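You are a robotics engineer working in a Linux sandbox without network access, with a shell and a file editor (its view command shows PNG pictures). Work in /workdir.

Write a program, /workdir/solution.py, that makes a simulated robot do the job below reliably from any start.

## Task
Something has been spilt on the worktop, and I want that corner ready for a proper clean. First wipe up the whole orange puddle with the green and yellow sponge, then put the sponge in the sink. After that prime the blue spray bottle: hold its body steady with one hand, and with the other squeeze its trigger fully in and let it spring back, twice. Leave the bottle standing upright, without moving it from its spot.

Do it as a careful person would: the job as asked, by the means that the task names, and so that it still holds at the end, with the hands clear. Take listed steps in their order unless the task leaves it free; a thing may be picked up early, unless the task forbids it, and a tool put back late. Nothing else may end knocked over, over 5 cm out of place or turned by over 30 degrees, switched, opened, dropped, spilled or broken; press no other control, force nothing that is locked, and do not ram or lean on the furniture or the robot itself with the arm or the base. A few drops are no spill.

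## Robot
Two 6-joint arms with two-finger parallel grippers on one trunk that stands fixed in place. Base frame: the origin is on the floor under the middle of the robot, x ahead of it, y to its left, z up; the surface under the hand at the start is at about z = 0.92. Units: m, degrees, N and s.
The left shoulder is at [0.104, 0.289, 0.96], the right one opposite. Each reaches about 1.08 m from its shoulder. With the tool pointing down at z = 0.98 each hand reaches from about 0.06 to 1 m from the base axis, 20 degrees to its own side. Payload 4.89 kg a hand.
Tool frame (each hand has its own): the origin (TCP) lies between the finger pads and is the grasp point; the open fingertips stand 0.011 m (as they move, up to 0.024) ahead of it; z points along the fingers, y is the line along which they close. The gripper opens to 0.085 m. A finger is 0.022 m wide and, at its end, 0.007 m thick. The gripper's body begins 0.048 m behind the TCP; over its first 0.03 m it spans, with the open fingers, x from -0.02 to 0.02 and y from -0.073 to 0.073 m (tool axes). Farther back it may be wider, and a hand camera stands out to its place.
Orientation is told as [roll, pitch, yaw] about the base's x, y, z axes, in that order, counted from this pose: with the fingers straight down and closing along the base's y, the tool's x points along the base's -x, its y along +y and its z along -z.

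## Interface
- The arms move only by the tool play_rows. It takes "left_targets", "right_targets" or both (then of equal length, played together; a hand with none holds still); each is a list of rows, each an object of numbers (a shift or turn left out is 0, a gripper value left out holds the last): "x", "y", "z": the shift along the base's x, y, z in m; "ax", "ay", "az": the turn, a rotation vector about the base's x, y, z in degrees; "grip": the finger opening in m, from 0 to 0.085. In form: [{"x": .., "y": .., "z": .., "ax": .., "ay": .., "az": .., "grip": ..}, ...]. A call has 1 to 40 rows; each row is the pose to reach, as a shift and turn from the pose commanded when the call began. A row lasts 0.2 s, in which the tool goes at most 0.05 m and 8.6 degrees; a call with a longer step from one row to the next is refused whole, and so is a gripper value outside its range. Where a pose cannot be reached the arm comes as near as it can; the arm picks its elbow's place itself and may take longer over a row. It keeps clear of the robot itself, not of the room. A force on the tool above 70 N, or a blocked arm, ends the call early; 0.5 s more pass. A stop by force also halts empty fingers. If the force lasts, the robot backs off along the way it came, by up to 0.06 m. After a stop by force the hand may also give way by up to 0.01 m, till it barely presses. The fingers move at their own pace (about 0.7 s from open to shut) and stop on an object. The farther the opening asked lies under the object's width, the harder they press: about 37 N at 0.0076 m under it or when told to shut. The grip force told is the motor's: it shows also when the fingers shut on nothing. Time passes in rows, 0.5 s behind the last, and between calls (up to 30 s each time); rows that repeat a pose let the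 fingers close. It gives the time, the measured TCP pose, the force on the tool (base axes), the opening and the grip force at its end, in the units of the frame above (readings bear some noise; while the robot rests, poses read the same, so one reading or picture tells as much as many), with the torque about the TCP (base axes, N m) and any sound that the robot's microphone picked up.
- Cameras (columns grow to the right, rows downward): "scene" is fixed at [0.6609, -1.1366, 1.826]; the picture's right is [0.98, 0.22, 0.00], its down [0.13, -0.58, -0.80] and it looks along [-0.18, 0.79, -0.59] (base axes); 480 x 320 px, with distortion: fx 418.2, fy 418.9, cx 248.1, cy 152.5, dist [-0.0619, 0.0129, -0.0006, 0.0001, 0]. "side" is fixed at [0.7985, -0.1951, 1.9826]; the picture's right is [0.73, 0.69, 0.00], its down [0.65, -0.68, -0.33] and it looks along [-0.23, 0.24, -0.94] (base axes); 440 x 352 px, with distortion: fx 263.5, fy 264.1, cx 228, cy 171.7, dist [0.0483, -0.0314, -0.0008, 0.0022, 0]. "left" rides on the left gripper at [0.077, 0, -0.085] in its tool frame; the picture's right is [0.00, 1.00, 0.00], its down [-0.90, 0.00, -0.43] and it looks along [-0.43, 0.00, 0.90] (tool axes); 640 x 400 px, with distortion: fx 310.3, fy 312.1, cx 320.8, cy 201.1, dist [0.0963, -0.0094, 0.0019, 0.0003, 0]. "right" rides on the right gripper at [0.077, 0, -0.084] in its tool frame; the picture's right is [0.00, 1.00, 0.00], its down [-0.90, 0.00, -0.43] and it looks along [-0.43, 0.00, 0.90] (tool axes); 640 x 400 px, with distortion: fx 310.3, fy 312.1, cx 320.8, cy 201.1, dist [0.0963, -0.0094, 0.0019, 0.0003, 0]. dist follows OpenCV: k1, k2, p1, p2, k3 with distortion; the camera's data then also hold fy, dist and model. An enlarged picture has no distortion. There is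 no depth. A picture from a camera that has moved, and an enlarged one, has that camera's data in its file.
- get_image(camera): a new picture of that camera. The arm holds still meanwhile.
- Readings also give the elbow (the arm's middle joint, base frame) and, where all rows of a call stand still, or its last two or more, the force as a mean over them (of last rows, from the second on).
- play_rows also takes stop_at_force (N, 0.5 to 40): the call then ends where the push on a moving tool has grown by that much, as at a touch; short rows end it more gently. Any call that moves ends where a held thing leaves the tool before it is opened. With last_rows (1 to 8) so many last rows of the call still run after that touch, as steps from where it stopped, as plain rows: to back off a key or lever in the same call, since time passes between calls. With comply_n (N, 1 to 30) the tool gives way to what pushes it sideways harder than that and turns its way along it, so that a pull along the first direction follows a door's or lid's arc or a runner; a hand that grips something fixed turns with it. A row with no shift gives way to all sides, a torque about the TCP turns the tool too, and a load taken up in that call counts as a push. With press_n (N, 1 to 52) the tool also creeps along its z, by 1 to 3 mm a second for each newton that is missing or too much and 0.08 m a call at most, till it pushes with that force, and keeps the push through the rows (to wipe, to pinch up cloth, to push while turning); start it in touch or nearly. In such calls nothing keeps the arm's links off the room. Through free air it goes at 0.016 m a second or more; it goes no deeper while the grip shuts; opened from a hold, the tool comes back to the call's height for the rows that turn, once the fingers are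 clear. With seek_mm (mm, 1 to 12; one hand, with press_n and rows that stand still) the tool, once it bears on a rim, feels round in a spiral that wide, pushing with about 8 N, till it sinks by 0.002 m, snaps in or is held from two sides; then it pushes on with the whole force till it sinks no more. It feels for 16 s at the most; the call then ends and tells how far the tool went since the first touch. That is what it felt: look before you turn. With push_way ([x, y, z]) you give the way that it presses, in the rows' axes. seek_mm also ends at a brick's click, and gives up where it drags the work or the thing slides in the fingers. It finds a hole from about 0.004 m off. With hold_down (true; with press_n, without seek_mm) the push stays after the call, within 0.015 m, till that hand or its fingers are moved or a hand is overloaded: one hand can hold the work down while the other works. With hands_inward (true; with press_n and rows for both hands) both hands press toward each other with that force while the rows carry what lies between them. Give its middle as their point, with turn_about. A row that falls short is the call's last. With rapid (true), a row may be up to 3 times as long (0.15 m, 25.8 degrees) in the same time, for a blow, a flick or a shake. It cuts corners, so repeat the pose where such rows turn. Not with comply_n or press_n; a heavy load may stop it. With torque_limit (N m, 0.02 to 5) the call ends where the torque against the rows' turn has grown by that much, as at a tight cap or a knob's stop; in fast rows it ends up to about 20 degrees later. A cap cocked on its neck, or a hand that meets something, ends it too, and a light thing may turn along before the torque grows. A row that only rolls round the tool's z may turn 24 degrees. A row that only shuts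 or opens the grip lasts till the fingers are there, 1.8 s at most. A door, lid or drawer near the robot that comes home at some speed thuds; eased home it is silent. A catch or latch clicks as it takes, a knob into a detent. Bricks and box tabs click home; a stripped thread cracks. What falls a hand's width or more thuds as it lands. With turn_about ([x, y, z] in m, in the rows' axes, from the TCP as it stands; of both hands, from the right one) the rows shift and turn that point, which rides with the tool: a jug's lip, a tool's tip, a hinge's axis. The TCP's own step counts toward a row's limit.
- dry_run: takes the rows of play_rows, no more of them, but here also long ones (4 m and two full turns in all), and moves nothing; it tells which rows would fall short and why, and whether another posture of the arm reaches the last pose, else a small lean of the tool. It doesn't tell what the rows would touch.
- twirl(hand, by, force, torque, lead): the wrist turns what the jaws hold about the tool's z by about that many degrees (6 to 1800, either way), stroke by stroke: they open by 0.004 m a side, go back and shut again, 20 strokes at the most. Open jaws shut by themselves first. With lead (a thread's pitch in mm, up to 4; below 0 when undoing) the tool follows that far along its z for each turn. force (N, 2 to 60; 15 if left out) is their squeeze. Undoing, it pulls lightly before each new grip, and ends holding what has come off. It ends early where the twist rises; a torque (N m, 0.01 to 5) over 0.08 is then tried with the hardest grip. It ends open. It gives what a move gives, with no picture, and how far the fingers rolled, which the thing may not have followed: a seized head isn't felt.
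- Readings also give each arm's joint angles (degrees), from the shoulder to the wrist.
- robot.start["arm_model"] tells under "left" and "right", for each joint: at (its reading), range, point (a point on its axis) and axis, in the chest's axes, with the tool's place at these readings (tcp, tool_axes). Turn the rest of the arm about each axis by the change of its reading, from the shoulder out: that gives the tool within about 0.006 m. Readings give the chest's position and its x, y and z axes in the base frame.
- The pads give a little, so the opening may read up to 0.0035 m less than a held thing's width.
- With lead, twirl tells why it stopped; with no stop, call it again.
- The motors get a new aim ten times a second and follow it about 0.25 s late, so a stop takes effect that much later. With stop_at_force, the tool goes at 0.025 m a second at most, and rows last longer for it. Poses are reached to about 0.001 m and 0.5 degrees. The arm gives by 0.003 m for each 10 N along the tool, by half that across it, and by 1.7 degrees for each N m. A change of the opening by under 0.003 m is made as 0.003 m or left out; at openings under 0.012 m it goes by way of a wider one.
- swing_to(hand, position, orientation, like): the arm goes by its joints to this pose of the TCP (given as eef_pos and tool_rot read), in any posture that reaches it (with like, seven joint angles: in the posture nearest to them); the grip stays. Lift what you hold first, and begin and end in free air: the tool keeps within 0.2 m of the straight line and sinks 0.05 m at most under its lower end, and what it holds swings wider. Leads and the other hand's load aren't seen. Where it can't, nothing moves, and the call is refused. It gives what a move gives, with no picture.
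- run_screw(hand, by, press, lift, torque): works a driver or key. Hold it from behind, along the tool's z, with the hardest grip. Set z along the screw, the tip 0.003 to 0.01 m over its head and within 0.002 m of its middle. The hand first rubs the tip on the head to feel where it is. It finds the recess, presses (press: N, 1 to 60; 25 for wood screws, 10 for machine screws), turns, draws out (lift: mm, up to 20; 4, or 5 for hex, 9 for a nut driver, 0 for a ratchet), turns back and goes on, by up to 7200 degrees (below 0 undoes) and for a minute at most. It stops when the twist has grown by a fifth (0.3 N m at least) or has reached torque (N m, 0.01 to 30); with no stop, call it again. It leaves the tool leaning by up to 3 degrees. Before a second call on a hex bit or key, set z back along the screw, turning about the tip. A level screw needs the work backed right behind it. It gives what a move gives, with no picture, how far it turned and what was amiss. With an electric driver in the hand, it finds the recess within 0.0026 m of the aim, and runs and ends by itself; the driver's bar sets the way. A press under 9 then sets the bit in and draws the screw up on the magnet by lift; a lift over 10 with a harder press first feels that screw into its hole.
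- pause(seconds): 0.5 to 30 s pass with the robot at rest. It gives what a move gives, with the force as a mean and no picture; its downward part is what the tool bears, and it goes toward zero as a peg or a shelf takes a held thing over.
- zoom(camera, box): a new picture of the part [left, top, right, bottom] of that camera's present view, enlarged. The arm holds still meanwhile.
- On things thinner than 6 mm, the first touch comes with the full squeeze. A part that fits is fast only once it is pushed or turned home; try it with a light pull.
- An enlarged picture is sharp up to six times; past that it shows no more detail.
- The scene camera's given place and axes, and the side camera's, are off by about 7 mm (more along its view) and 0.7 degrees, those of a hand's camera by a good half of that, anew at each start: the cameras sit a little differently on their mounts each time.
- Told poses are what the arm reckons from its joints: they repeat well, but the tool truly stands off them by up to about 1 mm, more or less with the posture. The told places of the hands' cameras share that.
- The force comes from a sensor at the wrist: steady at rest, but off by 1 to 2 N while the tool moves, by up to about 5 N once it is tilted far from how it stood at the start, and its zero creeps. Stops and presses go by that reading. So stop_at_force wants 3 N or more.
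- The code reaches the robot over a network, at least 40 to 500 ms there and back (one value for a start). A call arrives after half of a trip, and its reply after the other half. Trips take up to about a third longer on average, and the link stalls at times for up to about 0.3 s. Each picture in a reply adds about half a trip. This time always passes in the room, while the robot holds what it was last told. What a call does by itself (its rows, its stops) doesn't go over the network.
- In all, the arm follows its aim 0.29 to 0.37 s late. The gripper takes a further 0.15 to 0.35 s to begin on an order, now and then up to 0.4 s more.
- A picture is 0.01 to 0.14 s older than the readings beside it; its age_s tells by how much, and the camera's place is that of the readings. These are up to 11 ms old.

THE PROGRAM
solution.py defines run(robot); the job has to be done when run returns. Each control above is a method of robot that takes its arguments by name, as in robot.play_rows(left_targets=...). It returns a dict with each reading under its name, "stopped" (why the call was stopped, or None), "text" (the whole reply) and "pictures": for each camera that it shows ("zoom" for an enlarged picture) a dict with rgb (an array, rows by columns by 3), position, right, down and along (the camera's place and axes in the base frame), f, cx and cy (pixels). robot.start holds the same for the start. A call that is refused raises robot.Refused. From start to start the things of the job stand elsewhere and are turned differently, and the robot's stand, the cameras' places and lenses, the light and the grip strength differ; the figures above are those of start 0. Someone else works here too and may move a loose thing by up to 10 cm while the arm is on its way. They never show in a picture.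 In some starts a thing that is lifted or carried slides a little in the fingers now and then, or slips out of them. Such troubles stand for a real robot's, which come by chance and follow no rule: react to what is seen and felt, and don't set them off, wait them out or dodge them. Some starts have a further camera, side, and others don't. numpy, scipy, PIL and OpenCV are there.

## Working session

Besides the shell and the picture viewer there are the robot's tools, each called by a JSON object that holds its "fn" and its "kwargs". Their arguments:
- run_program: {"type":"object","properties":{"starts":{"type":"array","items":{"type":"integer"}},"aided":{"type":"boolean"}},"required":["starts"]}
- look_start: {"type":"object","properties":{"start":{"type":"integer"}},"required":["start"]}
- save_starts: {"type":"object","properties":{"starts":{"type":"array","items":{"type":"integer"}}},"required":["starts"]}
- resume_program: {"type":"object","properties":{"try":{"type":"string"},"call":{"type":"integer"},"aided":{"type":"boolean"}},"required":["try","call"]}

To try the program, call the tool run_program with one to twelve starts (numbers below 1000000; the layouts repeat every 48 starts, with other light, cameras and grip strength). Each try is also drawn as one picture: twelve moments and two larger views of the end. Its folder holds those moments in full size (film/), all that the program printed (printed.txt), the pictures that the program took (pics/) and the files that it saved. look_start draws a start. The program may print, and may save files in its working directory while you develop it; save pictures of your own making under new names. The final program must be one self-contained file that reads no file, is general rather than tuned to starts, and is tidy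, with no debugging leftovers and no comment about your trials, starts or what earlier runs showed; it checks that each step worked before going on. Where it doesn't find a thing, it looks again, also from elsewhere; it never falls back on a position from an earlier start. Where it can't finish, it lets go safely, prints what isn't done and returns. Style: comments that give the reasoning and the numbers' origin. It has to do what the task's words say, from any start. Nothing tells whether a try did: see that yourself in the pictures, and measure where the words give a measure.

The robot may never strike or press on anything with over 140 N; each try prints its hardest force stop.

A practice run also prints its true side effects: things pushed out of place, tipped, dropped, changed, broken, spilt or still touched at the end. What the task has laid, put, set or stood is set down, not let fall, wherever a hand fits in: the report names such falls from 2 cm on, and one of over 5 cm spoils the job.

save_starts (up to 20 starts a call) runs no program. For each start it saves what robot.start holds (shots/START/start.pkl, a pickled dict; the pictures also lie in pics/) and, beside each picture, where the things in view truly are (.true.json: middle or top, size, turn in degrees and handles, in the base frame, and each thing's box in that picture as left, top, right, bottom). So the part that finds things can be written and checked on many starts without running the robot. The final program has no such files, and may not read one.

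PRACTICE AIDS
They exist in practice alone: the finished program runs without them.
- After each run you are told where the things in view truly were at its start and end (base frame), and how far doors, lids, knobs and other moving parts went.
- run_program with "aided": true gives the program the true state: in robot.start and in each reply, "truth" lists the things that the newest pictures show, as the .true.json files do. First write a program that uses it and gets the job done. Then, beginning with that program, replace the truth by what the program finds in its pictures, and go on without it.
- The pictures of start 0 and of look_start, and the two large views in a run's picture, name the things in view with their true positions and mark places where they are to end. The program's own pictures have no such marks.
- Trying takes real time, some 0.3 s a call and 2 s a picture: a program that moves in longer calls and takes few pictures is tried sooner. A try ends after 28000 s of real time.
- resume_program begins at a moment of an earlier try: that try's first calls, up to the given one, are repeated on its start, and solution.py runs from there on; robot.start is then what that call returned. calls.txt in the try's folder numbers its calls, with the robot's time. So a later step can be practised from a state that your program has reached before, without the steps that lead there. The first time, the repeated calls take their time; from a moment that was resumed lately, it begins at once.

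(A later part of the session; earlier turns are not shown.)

{"fn": "run_program", "kwargs": {"starts": [964,1501,2033,7369,12702,66014,215349,748668], "aided": true}}

```text
start 964: the program ran to its end; ended at 236 s after 111 calls; force stops 0; side effects: none; picture: runs/017_start964/film.png
truly, at the start (base frame, m): sponge middle [0.59, 0.21, 0.936]; sink top [0.614, -0.253, 0.736], turned -90.0 degrees; glass cleaner spray middle [0.525, 0.067, 1.055], turned -177.0 degrees; glass cleaner spray trigger middle [0.561, 0.069, 1.145], turned to -0.0 degrees (shut 0.0, open 20.0)
truly, at the end (base frame, m): sponge middle [0.612, -0.093, 0.752]; sink top [0.614, -0.253, 0.736], turned -90.0 degrees; glass cleaner spray middle [0.526, 0.066, 1.055], turned -177.0 degrees; glass cleaner spray trigger middle [0.563, 0.068, 1.145], turned to -0.0 degrees (shut 0.0, open 20.0); tap spout middle [0.841, -0.296, 1.143], turned to 0.0 degrees (shut 0.0, open -70.0)
truly, parts that move: glass cleaner spray trigger turns from 0 (shut) to 20 (open) degrees: -0 at the start, -0 to 20 on the way, -0 at the end; tap spout turns from 0 (shut) to -70 (open) degrees: 0 at the start, 0 to 0 on the way, 0 at the end; hand soap bottle pump slides from 0 (shut) to 13 (open) mm: -0 at the start, -0 to -0 on the way, -0 at the end; cotton bud box lid turns from 0 (shut) to 110 (open) degrees: -0 at the start, -0 to -0 on the way, -0 at the end; deodorant can button slides from 0 (shut) to 3 (open) mm: -0 at the start, -0 to -0 on the way, -0 at the end; tap lever turns from 0 (shut) to 28 (open) degrees: -0 at the start, -0 to -0 on the way, -0 at the end; sink cupboard door turns from 0 (shut) to 100 (open) degrees: 0 at the start, 0 to 0 on the way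, 0 at the end
All done.

start 1501: the program ran to its end; ended at 218 s after 104 calls; force stops 0; side effects: none; picture: runs/017_start1501/film.png
truly, at the start (base frame, m): sponge middle [0.439, 0.322, 0.936]; sink top [0.614, -0.153, 0.736], turned -90.0 degrees; glass cleaner spray middle [0.426, 0.151, 1.055], turned -161.0 degrees; glass cleaner spray trigger middle [0.461, 0.163, 1.145], turned to -0.0 degrees (shut 0.0, open 20.0)
truly, at the end (base frame, m): sponge middle [0.611, 0.008, 0.752]; sink top [0.614, -0.153, 0.736], turned -90.0 degrees; glass cleaner spray middle [0.428, 0.151, 1.055], turned -160.0 degrees; glass cleaner spray trigger middle [0.462, 0.163, 1.145], turned to -0.0 degrees (shut 0.0, open 20.0); tap spout middle [0.841, -0.196, 1.143], turned to 0.0 degrees (shut 0.0, open -70.0)
truly, parts that move: glass cleaner spray trigger turns from 0 (shut) to 20 (open) degrees: -0 at the start, -0 to 20 on the way, -0 at the end; tap spout turns from 0 (shut) to -70 (open) degrees: 0 at the start, 0 to 0 on the way, 0 at the end; cotton bud box lid turns from 0 (shut) to 110 (open) degrees: -0 at the start, -0 to -0 on the way, -0 at the end; deodorant can button slides from 0 (shut) to 3 (open) mm: -0 at the start, -0 to -0 on the way, -0 at the end; hand soap bottle pump slides from 0 (shut) to 13 (open) mm: -0 at the start, -0 to -0 on the way, -0 at the end; tap lever turns from 0 (shut) to 28 (open) degrees: -0 at the start, -0 to -0 on the way, -0 at the end
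All done.

start 2033: the program ran to its end; ended at 247 s after 106 calls; force stops 0; side effects: none; picture: runs/017_start2033/film.png
truly, at the start (base frame, m): sponge middle [0.446, 0.185, 0.936]; sink top [0.664, -0.253, 0.736], turned -90.0 degrees; glass cleaner spray middle [0.487, 0.054, 1.055], turned -166.0 degrees; glass cleaner spray trigger middle [0.523, 0.062, 1.145], turned to -0.0 degrees (shut 0.0, open 20.0)
truly, at the end (base frame, m): sponge middle [0.582, -0.092, 0.752]; sink top [0.664, -0.253, 0.736], turned -90.0 degrees; glass cleaner spray middle [0.489, 0.054, 1.055], turned -166.0 degrees; glass cleaner spray trigger middle [0.524, 0.062, 1.145], turned to -0.0 degrees (shut 0.0, open 20.0); tap spout middle [0.891, -0.296, 1.143], turned to 0.0 degrees (shut 0.0, open -70.0)
truly, parts that move: glass cleaner spray trigger turns from 0 (shut) to 20 (open) degrees: -0 at the start, -0 to 20 on the way, -0 at the end; tap spout turns from 0 (shut) to -70 (open) degrees: 0 at the start, 0 to 0 on the way, 0 at the end; cotton bud box lid turns from 0 (shut) to 110 (open) degrees: -0 at the start, -0 to -0 on the way, -0 at the end; deodorant can button slides from 0 (shut) to 3 (open) mm: -0 at the start, -0 to -0 on the way, -0 at the end; air freshener can button slides from 0 (shut) to 3 (open) mm: -0 at the start, -0 to -0 on the way, -0 at the end; tap lever turns from 0 (shut) to 28 (open) degrees: -0 at the start, -0 to -0 on the way, -0 at the end; hand soap bottle pump slides from 0 (shut) to 13 (open) mm: -0 at the start, -0 to -0 on the way, -0 at the end
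All done.

start 7369: the program ran to its end; ended at 259 s after 109 calls; force stops 0; side effects: none; picture: runs/017_start7369/film.png
truly, at the start (base frame, m): sponge middle [0.634, 0.094, 0.936]; sink top [0.664, -0.203, 0.736], turned -90.0 degrees; glass cleaner spray middle [0.588, 0.214, 1.055], turned 153.0 degrees; glass cleaner spray trigger middle [0.621, 0.197, 1.145], turned to -0.0 degrees (shut 0.0, open 20.0); deodorant can button middle [0.894, 0.672, 1.134], slid to -0.0 (shut 0.0, open 0.003); cotton bud box lid middle [0.818, 0.738, 0.981], turned to -0.0 degrees (shut 0.0, open 110.0); deodorant can middle [0.894, 0.672, 1.025], turned -40.0 degrees
truly, at the end (base frame, m): sponge middle [0.664, -0.085, 0.752]; sink top [0.664, -0.203, 0.736], turned -90.0 degrees; glass cleaner spray middle [0.59, 0.214, 1.055], turned 153.0 degrees; glass cleaner spray trigger middle [0.622, 0.198, 1.145], turned to -0.0 degrees (shut 0.0, open 20.0); tap spout middle [0.891, -0.246, 1.143], turned to 0.0 degrees (shut 0.0, open -70.0)
truly, parts that move: glass cleaner spray trigger turns from 0 (shut) to 20 (open) degrees: -0 at the start, -0 to 20 on the way, -0 at the end; deodorant can button slides from 0 (shut) to 3 (open) mm: -0 at the start, -0 to -0 on the way, -0 at the end; cotton bud box lid turns from 0 (shut) to 110 (open) degrees: -0 at the start, -0 to -0 on the way, -0 at the end; tap spout turns from 0 (shut) to -70 (open) degrees: 0 at the start, 0 to 0 on the way, 0 at the end; hand soap bottle pump slides from 0 (shut) to 13 (open) mm: -0 at the start, -0 to -0 on the way, -0 at the end; tap lever turns from 0 (shut) to 28 (open) degrees: -0 at the start, -0 to -0 on the way, -0 at the end; corner cupboard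 door turns from 0 (shut) to 88 (open) degrees: 0 at the start, 0 to 0 on the way, 0 at the end; air freshener can button slides from 0 (shut) to 3 (open) mm: -0 at the start, -0 to -0 on the way, -0 at the end
All done.

start 12702: the program ran to its end; ended at 259 s after 115 calls; force stops 0; side effects: none; picture: runs/017_start12702/film.png
truly, at the start (base frame, m): sponge middle [0.533, 0.201, 0.936]; sink top [0.614, -0.152, 0.736], turned -90.0 degrees; glass cleaner spray middle [0.414, 0.349, 1.055], turned 47.0 degrees; glass cleaner spray trigger middle [0.389, 0.322, 1.145], turned to -0.0 degrees (shut 0.0, open 20.0); tap spout middle [0.841, -0.196, 1.143], turned to 0.0 degrees (shut 0.0, open -70.0); tap lever middle [0.841, -0.129, 1.011], turned to -0.0 degrees (shut 0.0, open 28.0)
truly, at the end (base frame, m): sponge middle [0.616, -0.23, 0.752]; sink top [0.614, -0.152, 0.736], turned -90.0 degrees; glass cleaner spray middle [0.414, 0.348, 1.055], turned 47.0 degrees; glass cleaner spray trigger middle [0.389, 0.321, 1.145], turned to -0.0 degrees (shut 0.0, open 20.0); tap spout middle [0.841, -0.196, 1.143], turned to 0.0 degrees (shut 0.0, open -70.0)
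truly, parts that move: glass cleaner spray trigger turns from 0 (shut) to 20 (open) degrees: -0 at the start, -0 to 20 on the way, -0 at the end; tap spout turns from 0 (shut) to -70 (open) degrees: 0 at the start, 0 to 0 on the way, 0 at the end; tap lever turns from 0 (shut) to 28 (open) degrees: -0 at the start, -0 to -0 on the way, -0 at the end; deodorant can button slides from 0 (shut) to 3 (open) mm: -0 at the start, -0 to -0 on the way, -0 at the end; hand soap bottle pump slides from 0 (shut) to 13 (open) mm: -0 at the start, -0 to -0 on the way, -0 at the end; cotton bud box lid turns from 0 (shut) to 110 (open) degrees: -0 at the start, -0 to -0 on the way, -0 at the end; air freshener can button slides from 0 (shut) to 3 (open) mm: -0 at the start, -0 to -0 on the way, -0 at the end; corner cupboard door turns from 0 (shut) to 88 (open) degrees: 0 at the start, 0 to 0 on the way, 0 at the end
All done.

start 66014: the program ran to its end; ended at 416 s after 166 calls; force stops 0; side effects: none; picture: runs/017_start66014/film.png
truly, at the start (base frame, m): sponge middle [0.4, 0.181, 0.936]; sink top [0.564, -0.152, 0.736], turned -90.0 degrees; glass cleaner spray middle [0.356, 0.393, 1.055], turned 44.0 degrees; glass cleaner spray trigger middle [0.329, 0.368, 1.145], turned to -0.0 degrees (shut 0.0, open 20.0); tap spout middle [0.791, -0.196, 1.143], turned to 0.0 degrees (shut 0.0, open -70.0); tap lever middle [0.791, -0.129, 1.011], turned to -0.0 degrees (shut 0.0, open 28.0); deodorant can button middle [0.794, 0.722, 1.134], slid to -0.0 (shut 0.0, open 0.003); tall beaker middle [0.794, -0.5, 0.985], turned -88.0 degrees; small tile brush middle [0.727, -0.534, 0.943], turned -80.0 degrees; cotton bud box lid middle [0.718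, 0.788, 0.981], turned to -0.0 degrees (shut 0.0, open 110.0); deodorant can middle [0.794, 0.722, 1.025], turned -40.0 degrees
truly, at the end (base frame, m): sponge middle [0.526, 0.003, 0.752]; sink top [0.564, -0.152, 0.736], turned -90.0 degrees; glass cleaner spray middle [0.356, 0.393, 1.055], turned 44.0 degrees; glass cleaner spray trigger middle [0.33, 0.367, 1.145], turned to -0.0 degrees (shut 0.0, open 20.0); tap spout middle [0.791, -0.196, 1.143], turned to 0.0 degrees (shut 0.0, open -70.0)
truly, parts that move: glass cleaner spray trigger turns from 0 (shut) to 20 (open) degrees: -0 at the start, -0 to 20 on the way, -0 at the end; tap spout turns from 0 (shut) to -70 (open) degrees: 0 at the start, 0 to 0 on the way, 0 at the end; tap lever turns from 0 (shut) to 28 (open) degrees: -0 at the start, -0 to -0 on the way, -0 at the end; deodorant can button slides from 0 (shut) to 3 (open) mm: -0 at the start, -0 to -0 on the way, -0 at the end; cotton bud box lid turns from 0 (shut) to 110 (open) degrees: -0 at the start, -0 to -0 on the way, -0 at the end; hand soap bottle pump slides from 0 (shut) to 13 (open) mm: -0 at the start, -0 to -0 on the way, -0 at the end; air freshener can button slides from 0 (shut) to 3 (open) mm: -0 at the start, -0 to -0 on the way, -0 at the end; sink cupboard door turns from 0 (shut) to 100 (open) degrees: 0 at the start, 0 to 0 on the way, 0 at the end
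All done.

start 215349: the program ran to its end; ended at 307 s after 127 calls; force stops 0; side effects: none; picture: runs/017_start215349/film.png
truly, at the start (base frame, m): sponge middle [0.478, 0.069, 0.936]; sink top [0.614, -0.252, 0.736], turned -90.0 degrees; glass cleaner spray middle [0.396, 0.227, 1.055], turned 47.0 degrees; glass cleaner spray trigger middle [0.371, 0.2, 1.145], turned to -0.0 degrees (shut 0.0, open 20.0)
truly, at the end (base frame, m): sponge middle [0.611, -0.093, 0.752]; sink top [0.614, -0.252, 0.736], turned -90.0 degrees; glass cleaner spray middle [0.397, 0.226, 1.055], turned 47.0 degrees; glass cleaner spray trigger middle [0.372, 0.199, 1.145], turned to -0.0 degrees (shut 0.0, open 20.0); tap spout middle [0.841, -0.296, 1.143], turned to 0.0 degrees (shut 0.0, open -70.0)
truly, parts that move: glass cleaner spray trigger turns from 0 (shut) to 20 (open) degrees: -0 at the start, -0 to 20 on the way, -0 at the end; tap spout turns from 0 (shut) to -70 (open) degrees: 0 at the start, 0 to 0 on the way, 0 at the end; hand soap bottle pump slides from 0 (shut) to 13 (open) mm: -0 at the start, -0 to -0 on the way, -0 at the end; cotton bud box lid turns from 0 (shut) to 110 (open) degrees: -0 at the start, -0 to -0 on the way, -0 at the end; deodorant can button slides from 0 (shut) to 3 (open) mm: -0 at the start, -0 to -0 on the way, -0 at the end; air freshener can button slides from 0 (shut) to 3 (open) mm: -0 at the start, -0 to -0 on the way, -0 at the end; tap lever turns from 0 (shut) to 28 (open) degrees: -0 at the start, -0 to -0 on the way, -0 at the end
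All done.

start 748668: the program ran to its end; ended at 264 s after 109 calls; force stops 0; side effects: none; picture: runs/017_start748668/film.png
truly, at the start (base frame, m): sponge middle [0.548, 0.067, 0.936]; sink top [0.614, -0.253, 0.736], turned -90.0 degrees; glass cleaner spray middle [0.459, 0.24, 1.055], turned -133.0 degrees; glass cleaner spray trigger middle [0.484, 0.267, 1.145], turned to -0.0 degrees (shut 0.0, open 20.0); deodorant can button middle [0.844, 0.622, 1.134], slid to -0.0 (shut 0.0, open 0.003); deodorant can middle [0.844, 0.622, 1.025], turned -40.0 degrees; cotton bud box lid middle [0.768, 0.688, 0.981], turned to -0.0 degrees (shut 0.0, open 110.0); cotton bud box middle [0.768, 0.688, 0.948], turned -86.0 degrees; air freshener can button middle [0.895, 0.619, 1.034], slid to -0.0 (shut 0.0, open 0.003); china duck middle [0.82, 0.061, 0.985], turned -50.0 degrees; nail brush middle [0.827, 0.051, 0.966], turned -50.0 degrees; wire basket middle [0.815, 0.678, 0.943], turned -90.0 degrees; air freshener can middle [0.895, 0.619, 0.975], turned -40.0 degrees; tap lever middle [0.841, -0.229, 1.011], turned to -0.0 degrees (shut 0.0, open 28.0); tap spout middle [0.841, -0.296, 1.143], turned to 0.0 degrees (shut 0.0, open -70.0)
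truly, at the end (base frame, m): sponge middle [0.61, -0.328, 0.752]; sink top [0.614, -0.253, 0.736], turned -90.0 degrees; glass cleaner spray middle [0.459, 0.24, 1.055], turned -133.0 degrees; glass cleaner spray trigger middle [0.484, 0.267, 1.145], turned to -0.0 degrees (shut 0.0, open 20.0); tap spout middle [0.841, -0.296, 1.143], turned to 0.0 degrees (shut 0.0, open -70.0)
truly, parts that move: glass cleaner spray trigger turns from 0 (shut) to 20 (open) degrees: -0 at the start, -0 to 20 on the way, -0 at the end; deodorant can button slides from 0 (shut) to 3 (open) mm: -0 at the start, -0 to -0 on the way, -0 at the end; cotton bud box lid turns from 0 (shut) to 110 (open) degrees: -0 at the start, -0 to -0 on the way, -0 at the end; air freshener can button slides from 0 (shut) to 3 (open) mm: -0 at the start, -0 to -0 on the way, -0 at the end; tap lever turns from 0 (shut) to 28 (open) degrees: -0 at the start, -0 to -0 on the way, -0 at the end; tap spout turns from 0 (shut) to -70 (open) degrees: 0 at the start, 0 to 0 on the way, 0 at the end; hand soap bottle pump slides from 0 (shut) to 13 (open) mm: -0 at the start, -0 to -0 on the way, -0 at the end; corner cupboard door turns from 0 (shut) to 88 (open) degrees: 0 at the start, 0 to 0 on the way, 0 at the end
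All done.
```

```bash
cd /workdir && ls && ls src dev runs | head -120 && wc -l src/*.py && cat dev/build.sh
```

```text
dev
pics
runs
shots
solution.py
src
start0
dev:
a.png
all.sh
b.png
build.sh
common.py
f0a.txt
f0b.txt
fake.py
fake0.txt
left_0.png
left_1.png
o.txt
right_0.png
right_1.png
room.png
scene_0.png
scene_1.png
scene_2.png
scene_3.png
sheet.py
spy.py
t1.py
t10.py
t11.py
t12.py
t13.py
t14.py
t15.py
t16.py
t17.py
t18.py
t19.py
t2.py
t20.py
t21.py
t22.py
t23.py
t24.py
t25.py
t26.py
t27.py
t28.py
t29.py
t3.py
t30.py
t31.py
t4.py
t5.py
t6.py
t7.py
t8.py
t9.py
v.py
x1.py
x2.py
x3.py
x4.py
x5.py
x6.py
x_log.py
x_trouble.py
x_util.py

runs:
004_start0
005_start1
006_start1
007_start1
008_start13
008_start14
008_start15
008_start2
008_start23
008_start27
008_start31
008_start36
008_start4
008_start44
008_start7
008_start8
009_start0
009_start14
010_start0
011_start0
012_start0
012_start1
012_start14
012_start3
012_start4
012_start5
012_start6
012_start7
013_start57
013_start58
013_start59
013_start60
013_start61
013_start63
013_start64
013_start65
013_start66
013_start67
013_start68
013_start69
014_start65
014_start69
014_start70
014_start71
014_start72
014_start73
014_start74
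014_start75
014_start76
014_start77
014_start78
014_start80
015_start2
015_start31
015_start34
  251 src/a_model.py
  421 src/b_vision.py
  209 src/c_rig.py
  701 src/d_job.py
 1582 total
#!/bin/bash
cd /workdir; cat src/a_model.py src/b_vision.py src/c_rig.py src/d_job.py "$@" > solution.py
```

```bash
cd /workdir && cat src/a_model.py
```

```text
"""Wipe up the puddle, put the sponge in the sink and prime the spray bottle.

The hand cameras find the sink, the bottle, the sponge and the puddle by fitting
models to their pictures. Each grip and each way of an arm is chosen anew with a
model of the arms and the room. Whatever comes other than planned raises Surprise:
the hands then draw back, look again and take the work up where it stands.
"""
import collections
import copy
import functools
import itertools

import cv2
import numpy as np
from scipy.sparse.csgraph import dijkstra
from scipy.spatial.transform import Rotation

# ------------------------------------------------------------------ measures
TOP = 0.92                      # height of the worktop, from the task
UP = np.array([0.0, 0.0, 1.0])
HANDS = ("left", "right")
OTHER = {"left": "right", "right": "left"}
OPEN = 0.085                    # widest opening of the fingers

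# The sponge, the bottle and the sink were measured in rectified pictures.
SPONGE = np.array([0.090, 0.060, 0.032])    # length, width, thickness
SCOURER = 0.007                             # the green layer's part of that thickness
BASIN = np.array([0.183, 0.234])            # half of the opening along x and y
RIM = np.array([0.2125, 0.265])             # half of the rim round it
BASIN_FLOOR = TOP - 0.184
# The bottle's own frame: origin under the neck, x along the nozzle, z up.
# Body and neck: height, half width (along x), half thickness (along y).
PROFILE = np.array([
    (0.000, 0.048, 0.025), (0.006, 0.052, 0.028), (0.098, 0.052, 0.028),
    (0.110, 0.049, 0.027), (0.120, 0.045, 0.025), (0.140, 0.034, 0.020),
    (0.160, 0.023, 0.017), (0.172, 0.016, 0.015), (0.182, 0.0125, 0.0125),
    (0.206, 0.0125, 0.0125), (0.207, 0.0155, 0.0155), (0.225, 0.0155, 0.0155)])
HEAD_BOX = ((-0.039, -0.013, 0.225), (0.058, 0.013, 0.270))
TRIGGER_BOX = ((0.033, -0.008, 0.200), (0.047, 0.008, 0.245))

# What the arms keep away from, counted from the middle of the sink (which is
# found anew each time): low corner and high corner of a box.
FRONT_EDGE, BACK_WALL, SIDE_WALL = -0.30, 0.33, 1.055
FITTINGS = np.array([
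    ((BACK_WALL, -3, 0), (3, 3, 3)),                    # tiled wall
    ((-3, SIDE_WALL, 0), (3, 3, 3)),                    # side wall
    ((-0.75, 1.01, 1.24), (-0.60, 1.06, 1.42)),         # hook on the side wall
    ((-0.65, 1.02, 1.58), (-0.25, 1.06, 2.20)),         # picture frame
    ((0.10, 0.82, TOP), (0.33, 1.06, 1.00)),            # wire basket
    ((0.20, 0.84, TOP), (0.33, 0.91, 1.145)),           # cans in the basket
    ((0.13, 0.22, TOP), (0.33, 0.41, 1.055)),           # china duck
    ((0.23, 0.34, TOP), (0.33, 0.43, 1.10)),            # hand soap
    ((0.20, 0.12, TOP), (0.33, 0.24, 0.95)),            # soap saucer
    ((0.13, -0.11, TOP), (0.33, 0.09, 1.235)),          # tap
    ((0.10, -0.56, TOP), (0.33, -0.27, 1.12)),          # toothbrush caddy
    ((-0.155, -0.015, 0), (-0.085, 0.055, 0.765))])     # plug lying in the sink
# The robot's own mast, head and shelf, in the base frame.
TRUNK = np.array([
    ((-0.11, -0.03, 0.0), (-0.04, 0.03, 1.50)),
    ((-0.13, -0.09, 1.46), (0.05, 0.09, 1.62)),
    ((-0.11, -0.57, 0.0), (0.22, 0.57, 0.80))])
# Till the bottle is found, all the air up to the top of the tap counts as taken.
UNSEEN = np.array([((0.30, -3, 0), (3, 3, 1.235))])


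class Trouble(Exception):
    """The job cannot go on."""


class Surprise(Trouble):
    """Something came other than planned; a fresh look may help."""


# ------------------------------------------------------------------ geometry
def unit(v):
    return v / np.linalg.norm(v, axis=-1, keepdims=True)


def heading(degrees):
    a = np.radians(degrees)
    return np.array([np.cos(a), np.sin(a), 0.0])


def bearing(v):
    return float(np.degrees(np.arctan2(v[1], v[0])))


def wrap(degrees, period=360.0):
    return (degrees + period / 2) % period - period / 2


def yawed(degrees):
    return np.column_stack([heading(degrees), heading(degrees + 90), UP])


def aim(azimuth, dip):
    """Tool axes for fingers that point along the azimuth, dip degrees under
    the level, and close level; the camera hangs on the near, lower side."""
    z = np.cos(np.radians(dip)) * heading(azimuth) - np.sin(np.radians(dip)) * UP
    y = heading(azimuth + 90)
    return np.column_stack([np.cross(y, z), y, z])


def box_distance(points, low, high):
    out = np.maximum(np.asarray(low) - points, points - np.asarray(high))
    return np.linalg.norm(np.maximum(out, 0), axis=-1) + np.minimum(out.max(axis=-1), 0)


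def bottle_distance(points, bottle):
    """Distance of points from the bottle, whose pose is (x, y, yaw)."""
    p = (points - [bottle[0], bottle[1], TOP]) @ yawed(bottle[2])
    wide, thick = (np.interp(p[..., 2], PROFILE[:, 0], PROFILE[:, i]) for i in (1, 2))
    side = np.hypot(np.maximum(abs(p[..., 0]) - wide + thick, 0), p[..., 1]) - thick
    # Over the sloping shoulder a level gap counts only by the slope's cosine.
    side = np.where(p[..., 2] > 0.10, 0.88 * side, side)
    body = np.where(p[..., 2] > 0.225, np.hypot(np.maximum(side, 0), p[..., 2] - 0.225), side)
    return np.minimum(body, np.minimum(box_distance(p, *HEAD_BOX), box_distance(p, *TRIGGER_BOX)))


def worktop_distance(points, sink):
    """Distance of points from the worktop with the basin let into it."""
    over = points[..., 2] - TOP
    inside = (BASIN - abs(points[..., :2] - sink)).min(axis=-1)
    free = np.maximum(np.maximum(inside, sink[0] + FRONT_EDGE - points[..., 0]), 0)
    rim = np.where(free > 0, np.hypot(free, np.maximum(over, 0)), over)
    return np.where(inside > 0, np.minimum(rim, points[..., 2] - BASIN_FLOOR), rim)


# ---------------------------------------------------------------- arm model
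UPPER_ARM, FOREARM, FLANK, WRIST, HAND, FINGER = range(6)       # a load counts with the fingers


def hand_balls(opening):
    """The gripper as balls (x, y, z, radius, part) in the tool frame, from the
    task's figures and from pictures taken with the other hand."""
    ahead = 0.013 * (1 - (opening / OPEN) ** 2)     # the tips advance as they shut
    body = [(0.080, 0, -0.095, 0.021), (0.052, 0, -0.112, 0.012),       # camera
            (-0.038, 0, -0.100, 0.026)]                                 # box opposite
    body += [(0, 0, z, 0.040) for z in (-0.120, -0.145, -0.170, -0.195)]
    fingers = []
    for s in (-1, 1):
        body += [(0, s * 0.018, -0.068, 0.022), (0, s * 0.056, -0.080, 0.018),
                 (0, s * (0.040 + opening / 5), -0.058 + ahead, 0.019)]
        fingers += [(0, s * (opening / 2 + 0.016), -0.038 + ahead, 0.016),
                    (0, s * (opening / 2 + 0.003), -0.017 + ahead, 0.011),
                    (0, s * (opening / 2 + 0.003), ahead, 0.011)]
    return np.array([ball + (HAND,) for ball in body] + [ball + (FINGER,) for ball in fingers])


class Arm:
    """Closed-form kinematics of one arm. Joint vectors hold the six joints
    that move, in degrees, as the readings count them."""
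    MOVING = [0, 1, 3, 4, 5, 6]
    # Link lengths and side offsets, as read from robot.start["arm_model"].
    UPPER, FORE, LINK, TOOL = 0.425, 0.392, 0.100, 0.242
    OUT_UPPER, OUT_FORE, OUT_WRIST = 0.138, 0.007, 0.134

    def __init__(self, hand, start):
        model = start["arm_model"][hand]
        self.side = 1.0 if hand == "right" else -1.0
        self.base = np.array(start["chest position"]) + model["point"][0]
        self.range = np.array(model["range"])[self.MOVING]
        self.range[4, 1] = 147      # folded further, the wrist meets the hand's camera

    def frames(self, q):
        """Joint places and axes for an array of joint vectors."""
        a = np.radians(np.atleast_2d(q))[:, :, None]
        turn = self.side * a[:, 0]
        ahead = np.hstack([np.cos(turn), np.sin(turn), 0 * turn])
        inward = self.side * np.cross(UP, ahead)
        upper = np.sin(a[:, 1]) * ahead + np.cos(a[:, 1]) * UP
        fore = np.sin(a[:, 1] + a[:, 2]) * ahead + np.cos(a[:, 1] + a[:, 2]) * UP
        pitch = a[:, 1] + a[:, 2] - a[:, 3]
        link = np.cos(pitch) * ahead - np.sin(pitch) * UP
        z = np.cos(a[:, 4]) * inward - np.sin(a[:, 4]) * (np.sin(pitch) * ahead + np.cos(pitch) * UP)
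        x = -np.cos(a[:, 5]) * link - self.side * np.sin(a[:, 5]) * np.cross(z, link)
        elbow = self.base + self.UPPER * upper + self.OUT_FORE * inward
        wrist1 = elbow + self.FORE * fore
        wrist2 = wrist1 + (self.OUT_WRIST - self.OUT_FORE) * inward
        wrist3 = wrist2 + self.LINK * link
        return dict(inward=inward, upper=upper, fore=fore, link=link, elbow=elbow, wrist1=wrist1,
                    wrist2=wrist2, wrist3=wrist3, tcp=wrist3 + self.TOOL * z,
                    axes=np.stack([x, np.cross(z, x), z], axis=-1))

    def forward(self, q):
        f = self.frames(q)
        return f["tcp"], f["axes"]

    def inverse(self, tcp, axes):
        """Joints for a pose with the elbow up and the wrist as at the start,
        or None where it is out of reach, at a joint's end or near a singular
        posture (where a small step of the tool would swing the arm)."""
        z = axes[:, 2]
        centre = tcp - self.TOOL * z - self.base
        reach = np.hypot(centre[0], centre[1])
        if reach < self.OUT_WRIST + 0.04:
            return None
        turn = bearing(centre) - np.degrees(np.arcsin(self.side * self.OUT_WRIST / reach))
        ahead = heading(turn)
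        inward = self.side * heading(turn + 90)
        bend = np.arccos(np.clip(z @ inward, -1, 1))
        if abs(np.sin(bend)) < 0.25:
            return None
        pitch = np.arctan2(-z @ ahead, -z[2])
        link = np.cos(pitch) * ahead - np.sin(pitch) * UP
        wrist = centre - self.LINK * link
        out, high = wrist @ ahead, wrist[2]
        cosine = (out ** 2 + high ** 2 - self.UPPER ** 2 - self.FORE ** 2) / (2 * self.UPPER * self.FORE)
        if abs(cosine) > 0.985:
            return None
        elbow = np.arccos(cosine)
        lift = np.arctan2(out, high) - np.arctan2(self.FORE * np.sin(elbow), self.UPPER + self.FORE * cosine)
        roll = self.side * np.arctan2(-axes[:, 0] @ np.cross(z, link), -axes[:, 0] @ link)
        q = np.degrees([0, lift, elbow, lift + elbow - pitch, bend, roll])
        q[0] = self.side * wrap(turn)
        q[3] = wrap(q[3] - 100) + 100
        return q if np.all((q > self.range[:, 0] + 4) & (q < self.range[:, 1] - 4)) else None

    def balls(self, q, hand):
        """The arm as balls for an array of joint vectors: centres, radii and
        parts. The radii are the links' as seen in pictures, rounded up. With its
        flanks, the forearm counts as wide as the housings at its ends all along."""
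        f = self.frames(q)
        n, z = f["inward"], f["axes"][:, :, 2]
        tubes = [(self.base + 0 * n, n, -0.01, 0.15, 0.064, UPPER_ARM),
                 (self.base + self.OUT_UPPER * n, f["upper"], 0.06, 0.40, 0.053, UPPER_ARM),
                 (f["elbow"], n, 0.01, 0.15, 0.062, FOREARM),
                 (f["elbow"], f["fore"], 0.06, 0.36, 0.043, FOREARM),
                 (f["elbow"] - 0.028 * n, f["fore"], 0.04, 0.39, 0.046, FLANK),
                 (f["elbow"] + 0.028 * n, f["fore"], 0.04, 0.39, 0.046, FLANK),
                 (f["wrist1"], n, -0.028, 0.09, 0.044, WRIST),
                 (f["wrist2"], f["link"], -0.026, 0.06, 0.043, WRIST),
                 (f["wrist3"], z, -0.026, 0.015, 0.043, WRIST)]
        centres, radii, parts = [], [], []
        for origin, way, first, last, radius, part in tubes:
            steps = np.linspace(first, last, int((last - first) / 0.04) + 2)
            centres.append(origin[:, None] + steps[:, None] * way[:, None])
            radii += [radius] * len(steps)
            parts += [part] * len(steps)
        centres.append(f["tcp"][:, None] + hand[:, :3] @ f["axes"].transpose(0, 2, 1))
        return np.hstack(centres), np.r_[radii, hand[:, 3]], np.r_[parts, hand[:, 4]]


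def gap_between(a, b):
    """Least gap between two sets of balls (centres, radii, parts), posture by posture.
    The robot holds an arm back up to 0.04 m short of an upper arm or a forearm,
    against 0.01 m elsewhere: the gap at these long links counts that much less."""
    (ca, ra, pa), (cb, rb, pb) = a, b
    square = (ca ** 2).sum(-1)[..., None] + (cb ** 2).sum(-1)[..., None, :] - 2 * ca @ np.swapaxes(cb, -1, -2)
    kept = ra[:, None] + rb + 0.03 * (np.minimum(pa[:, None], pb) <= FOREARM)
    return (np.sqrt(np.maximum(square, 0)) - kept).min(axis=(-1, -2))
```

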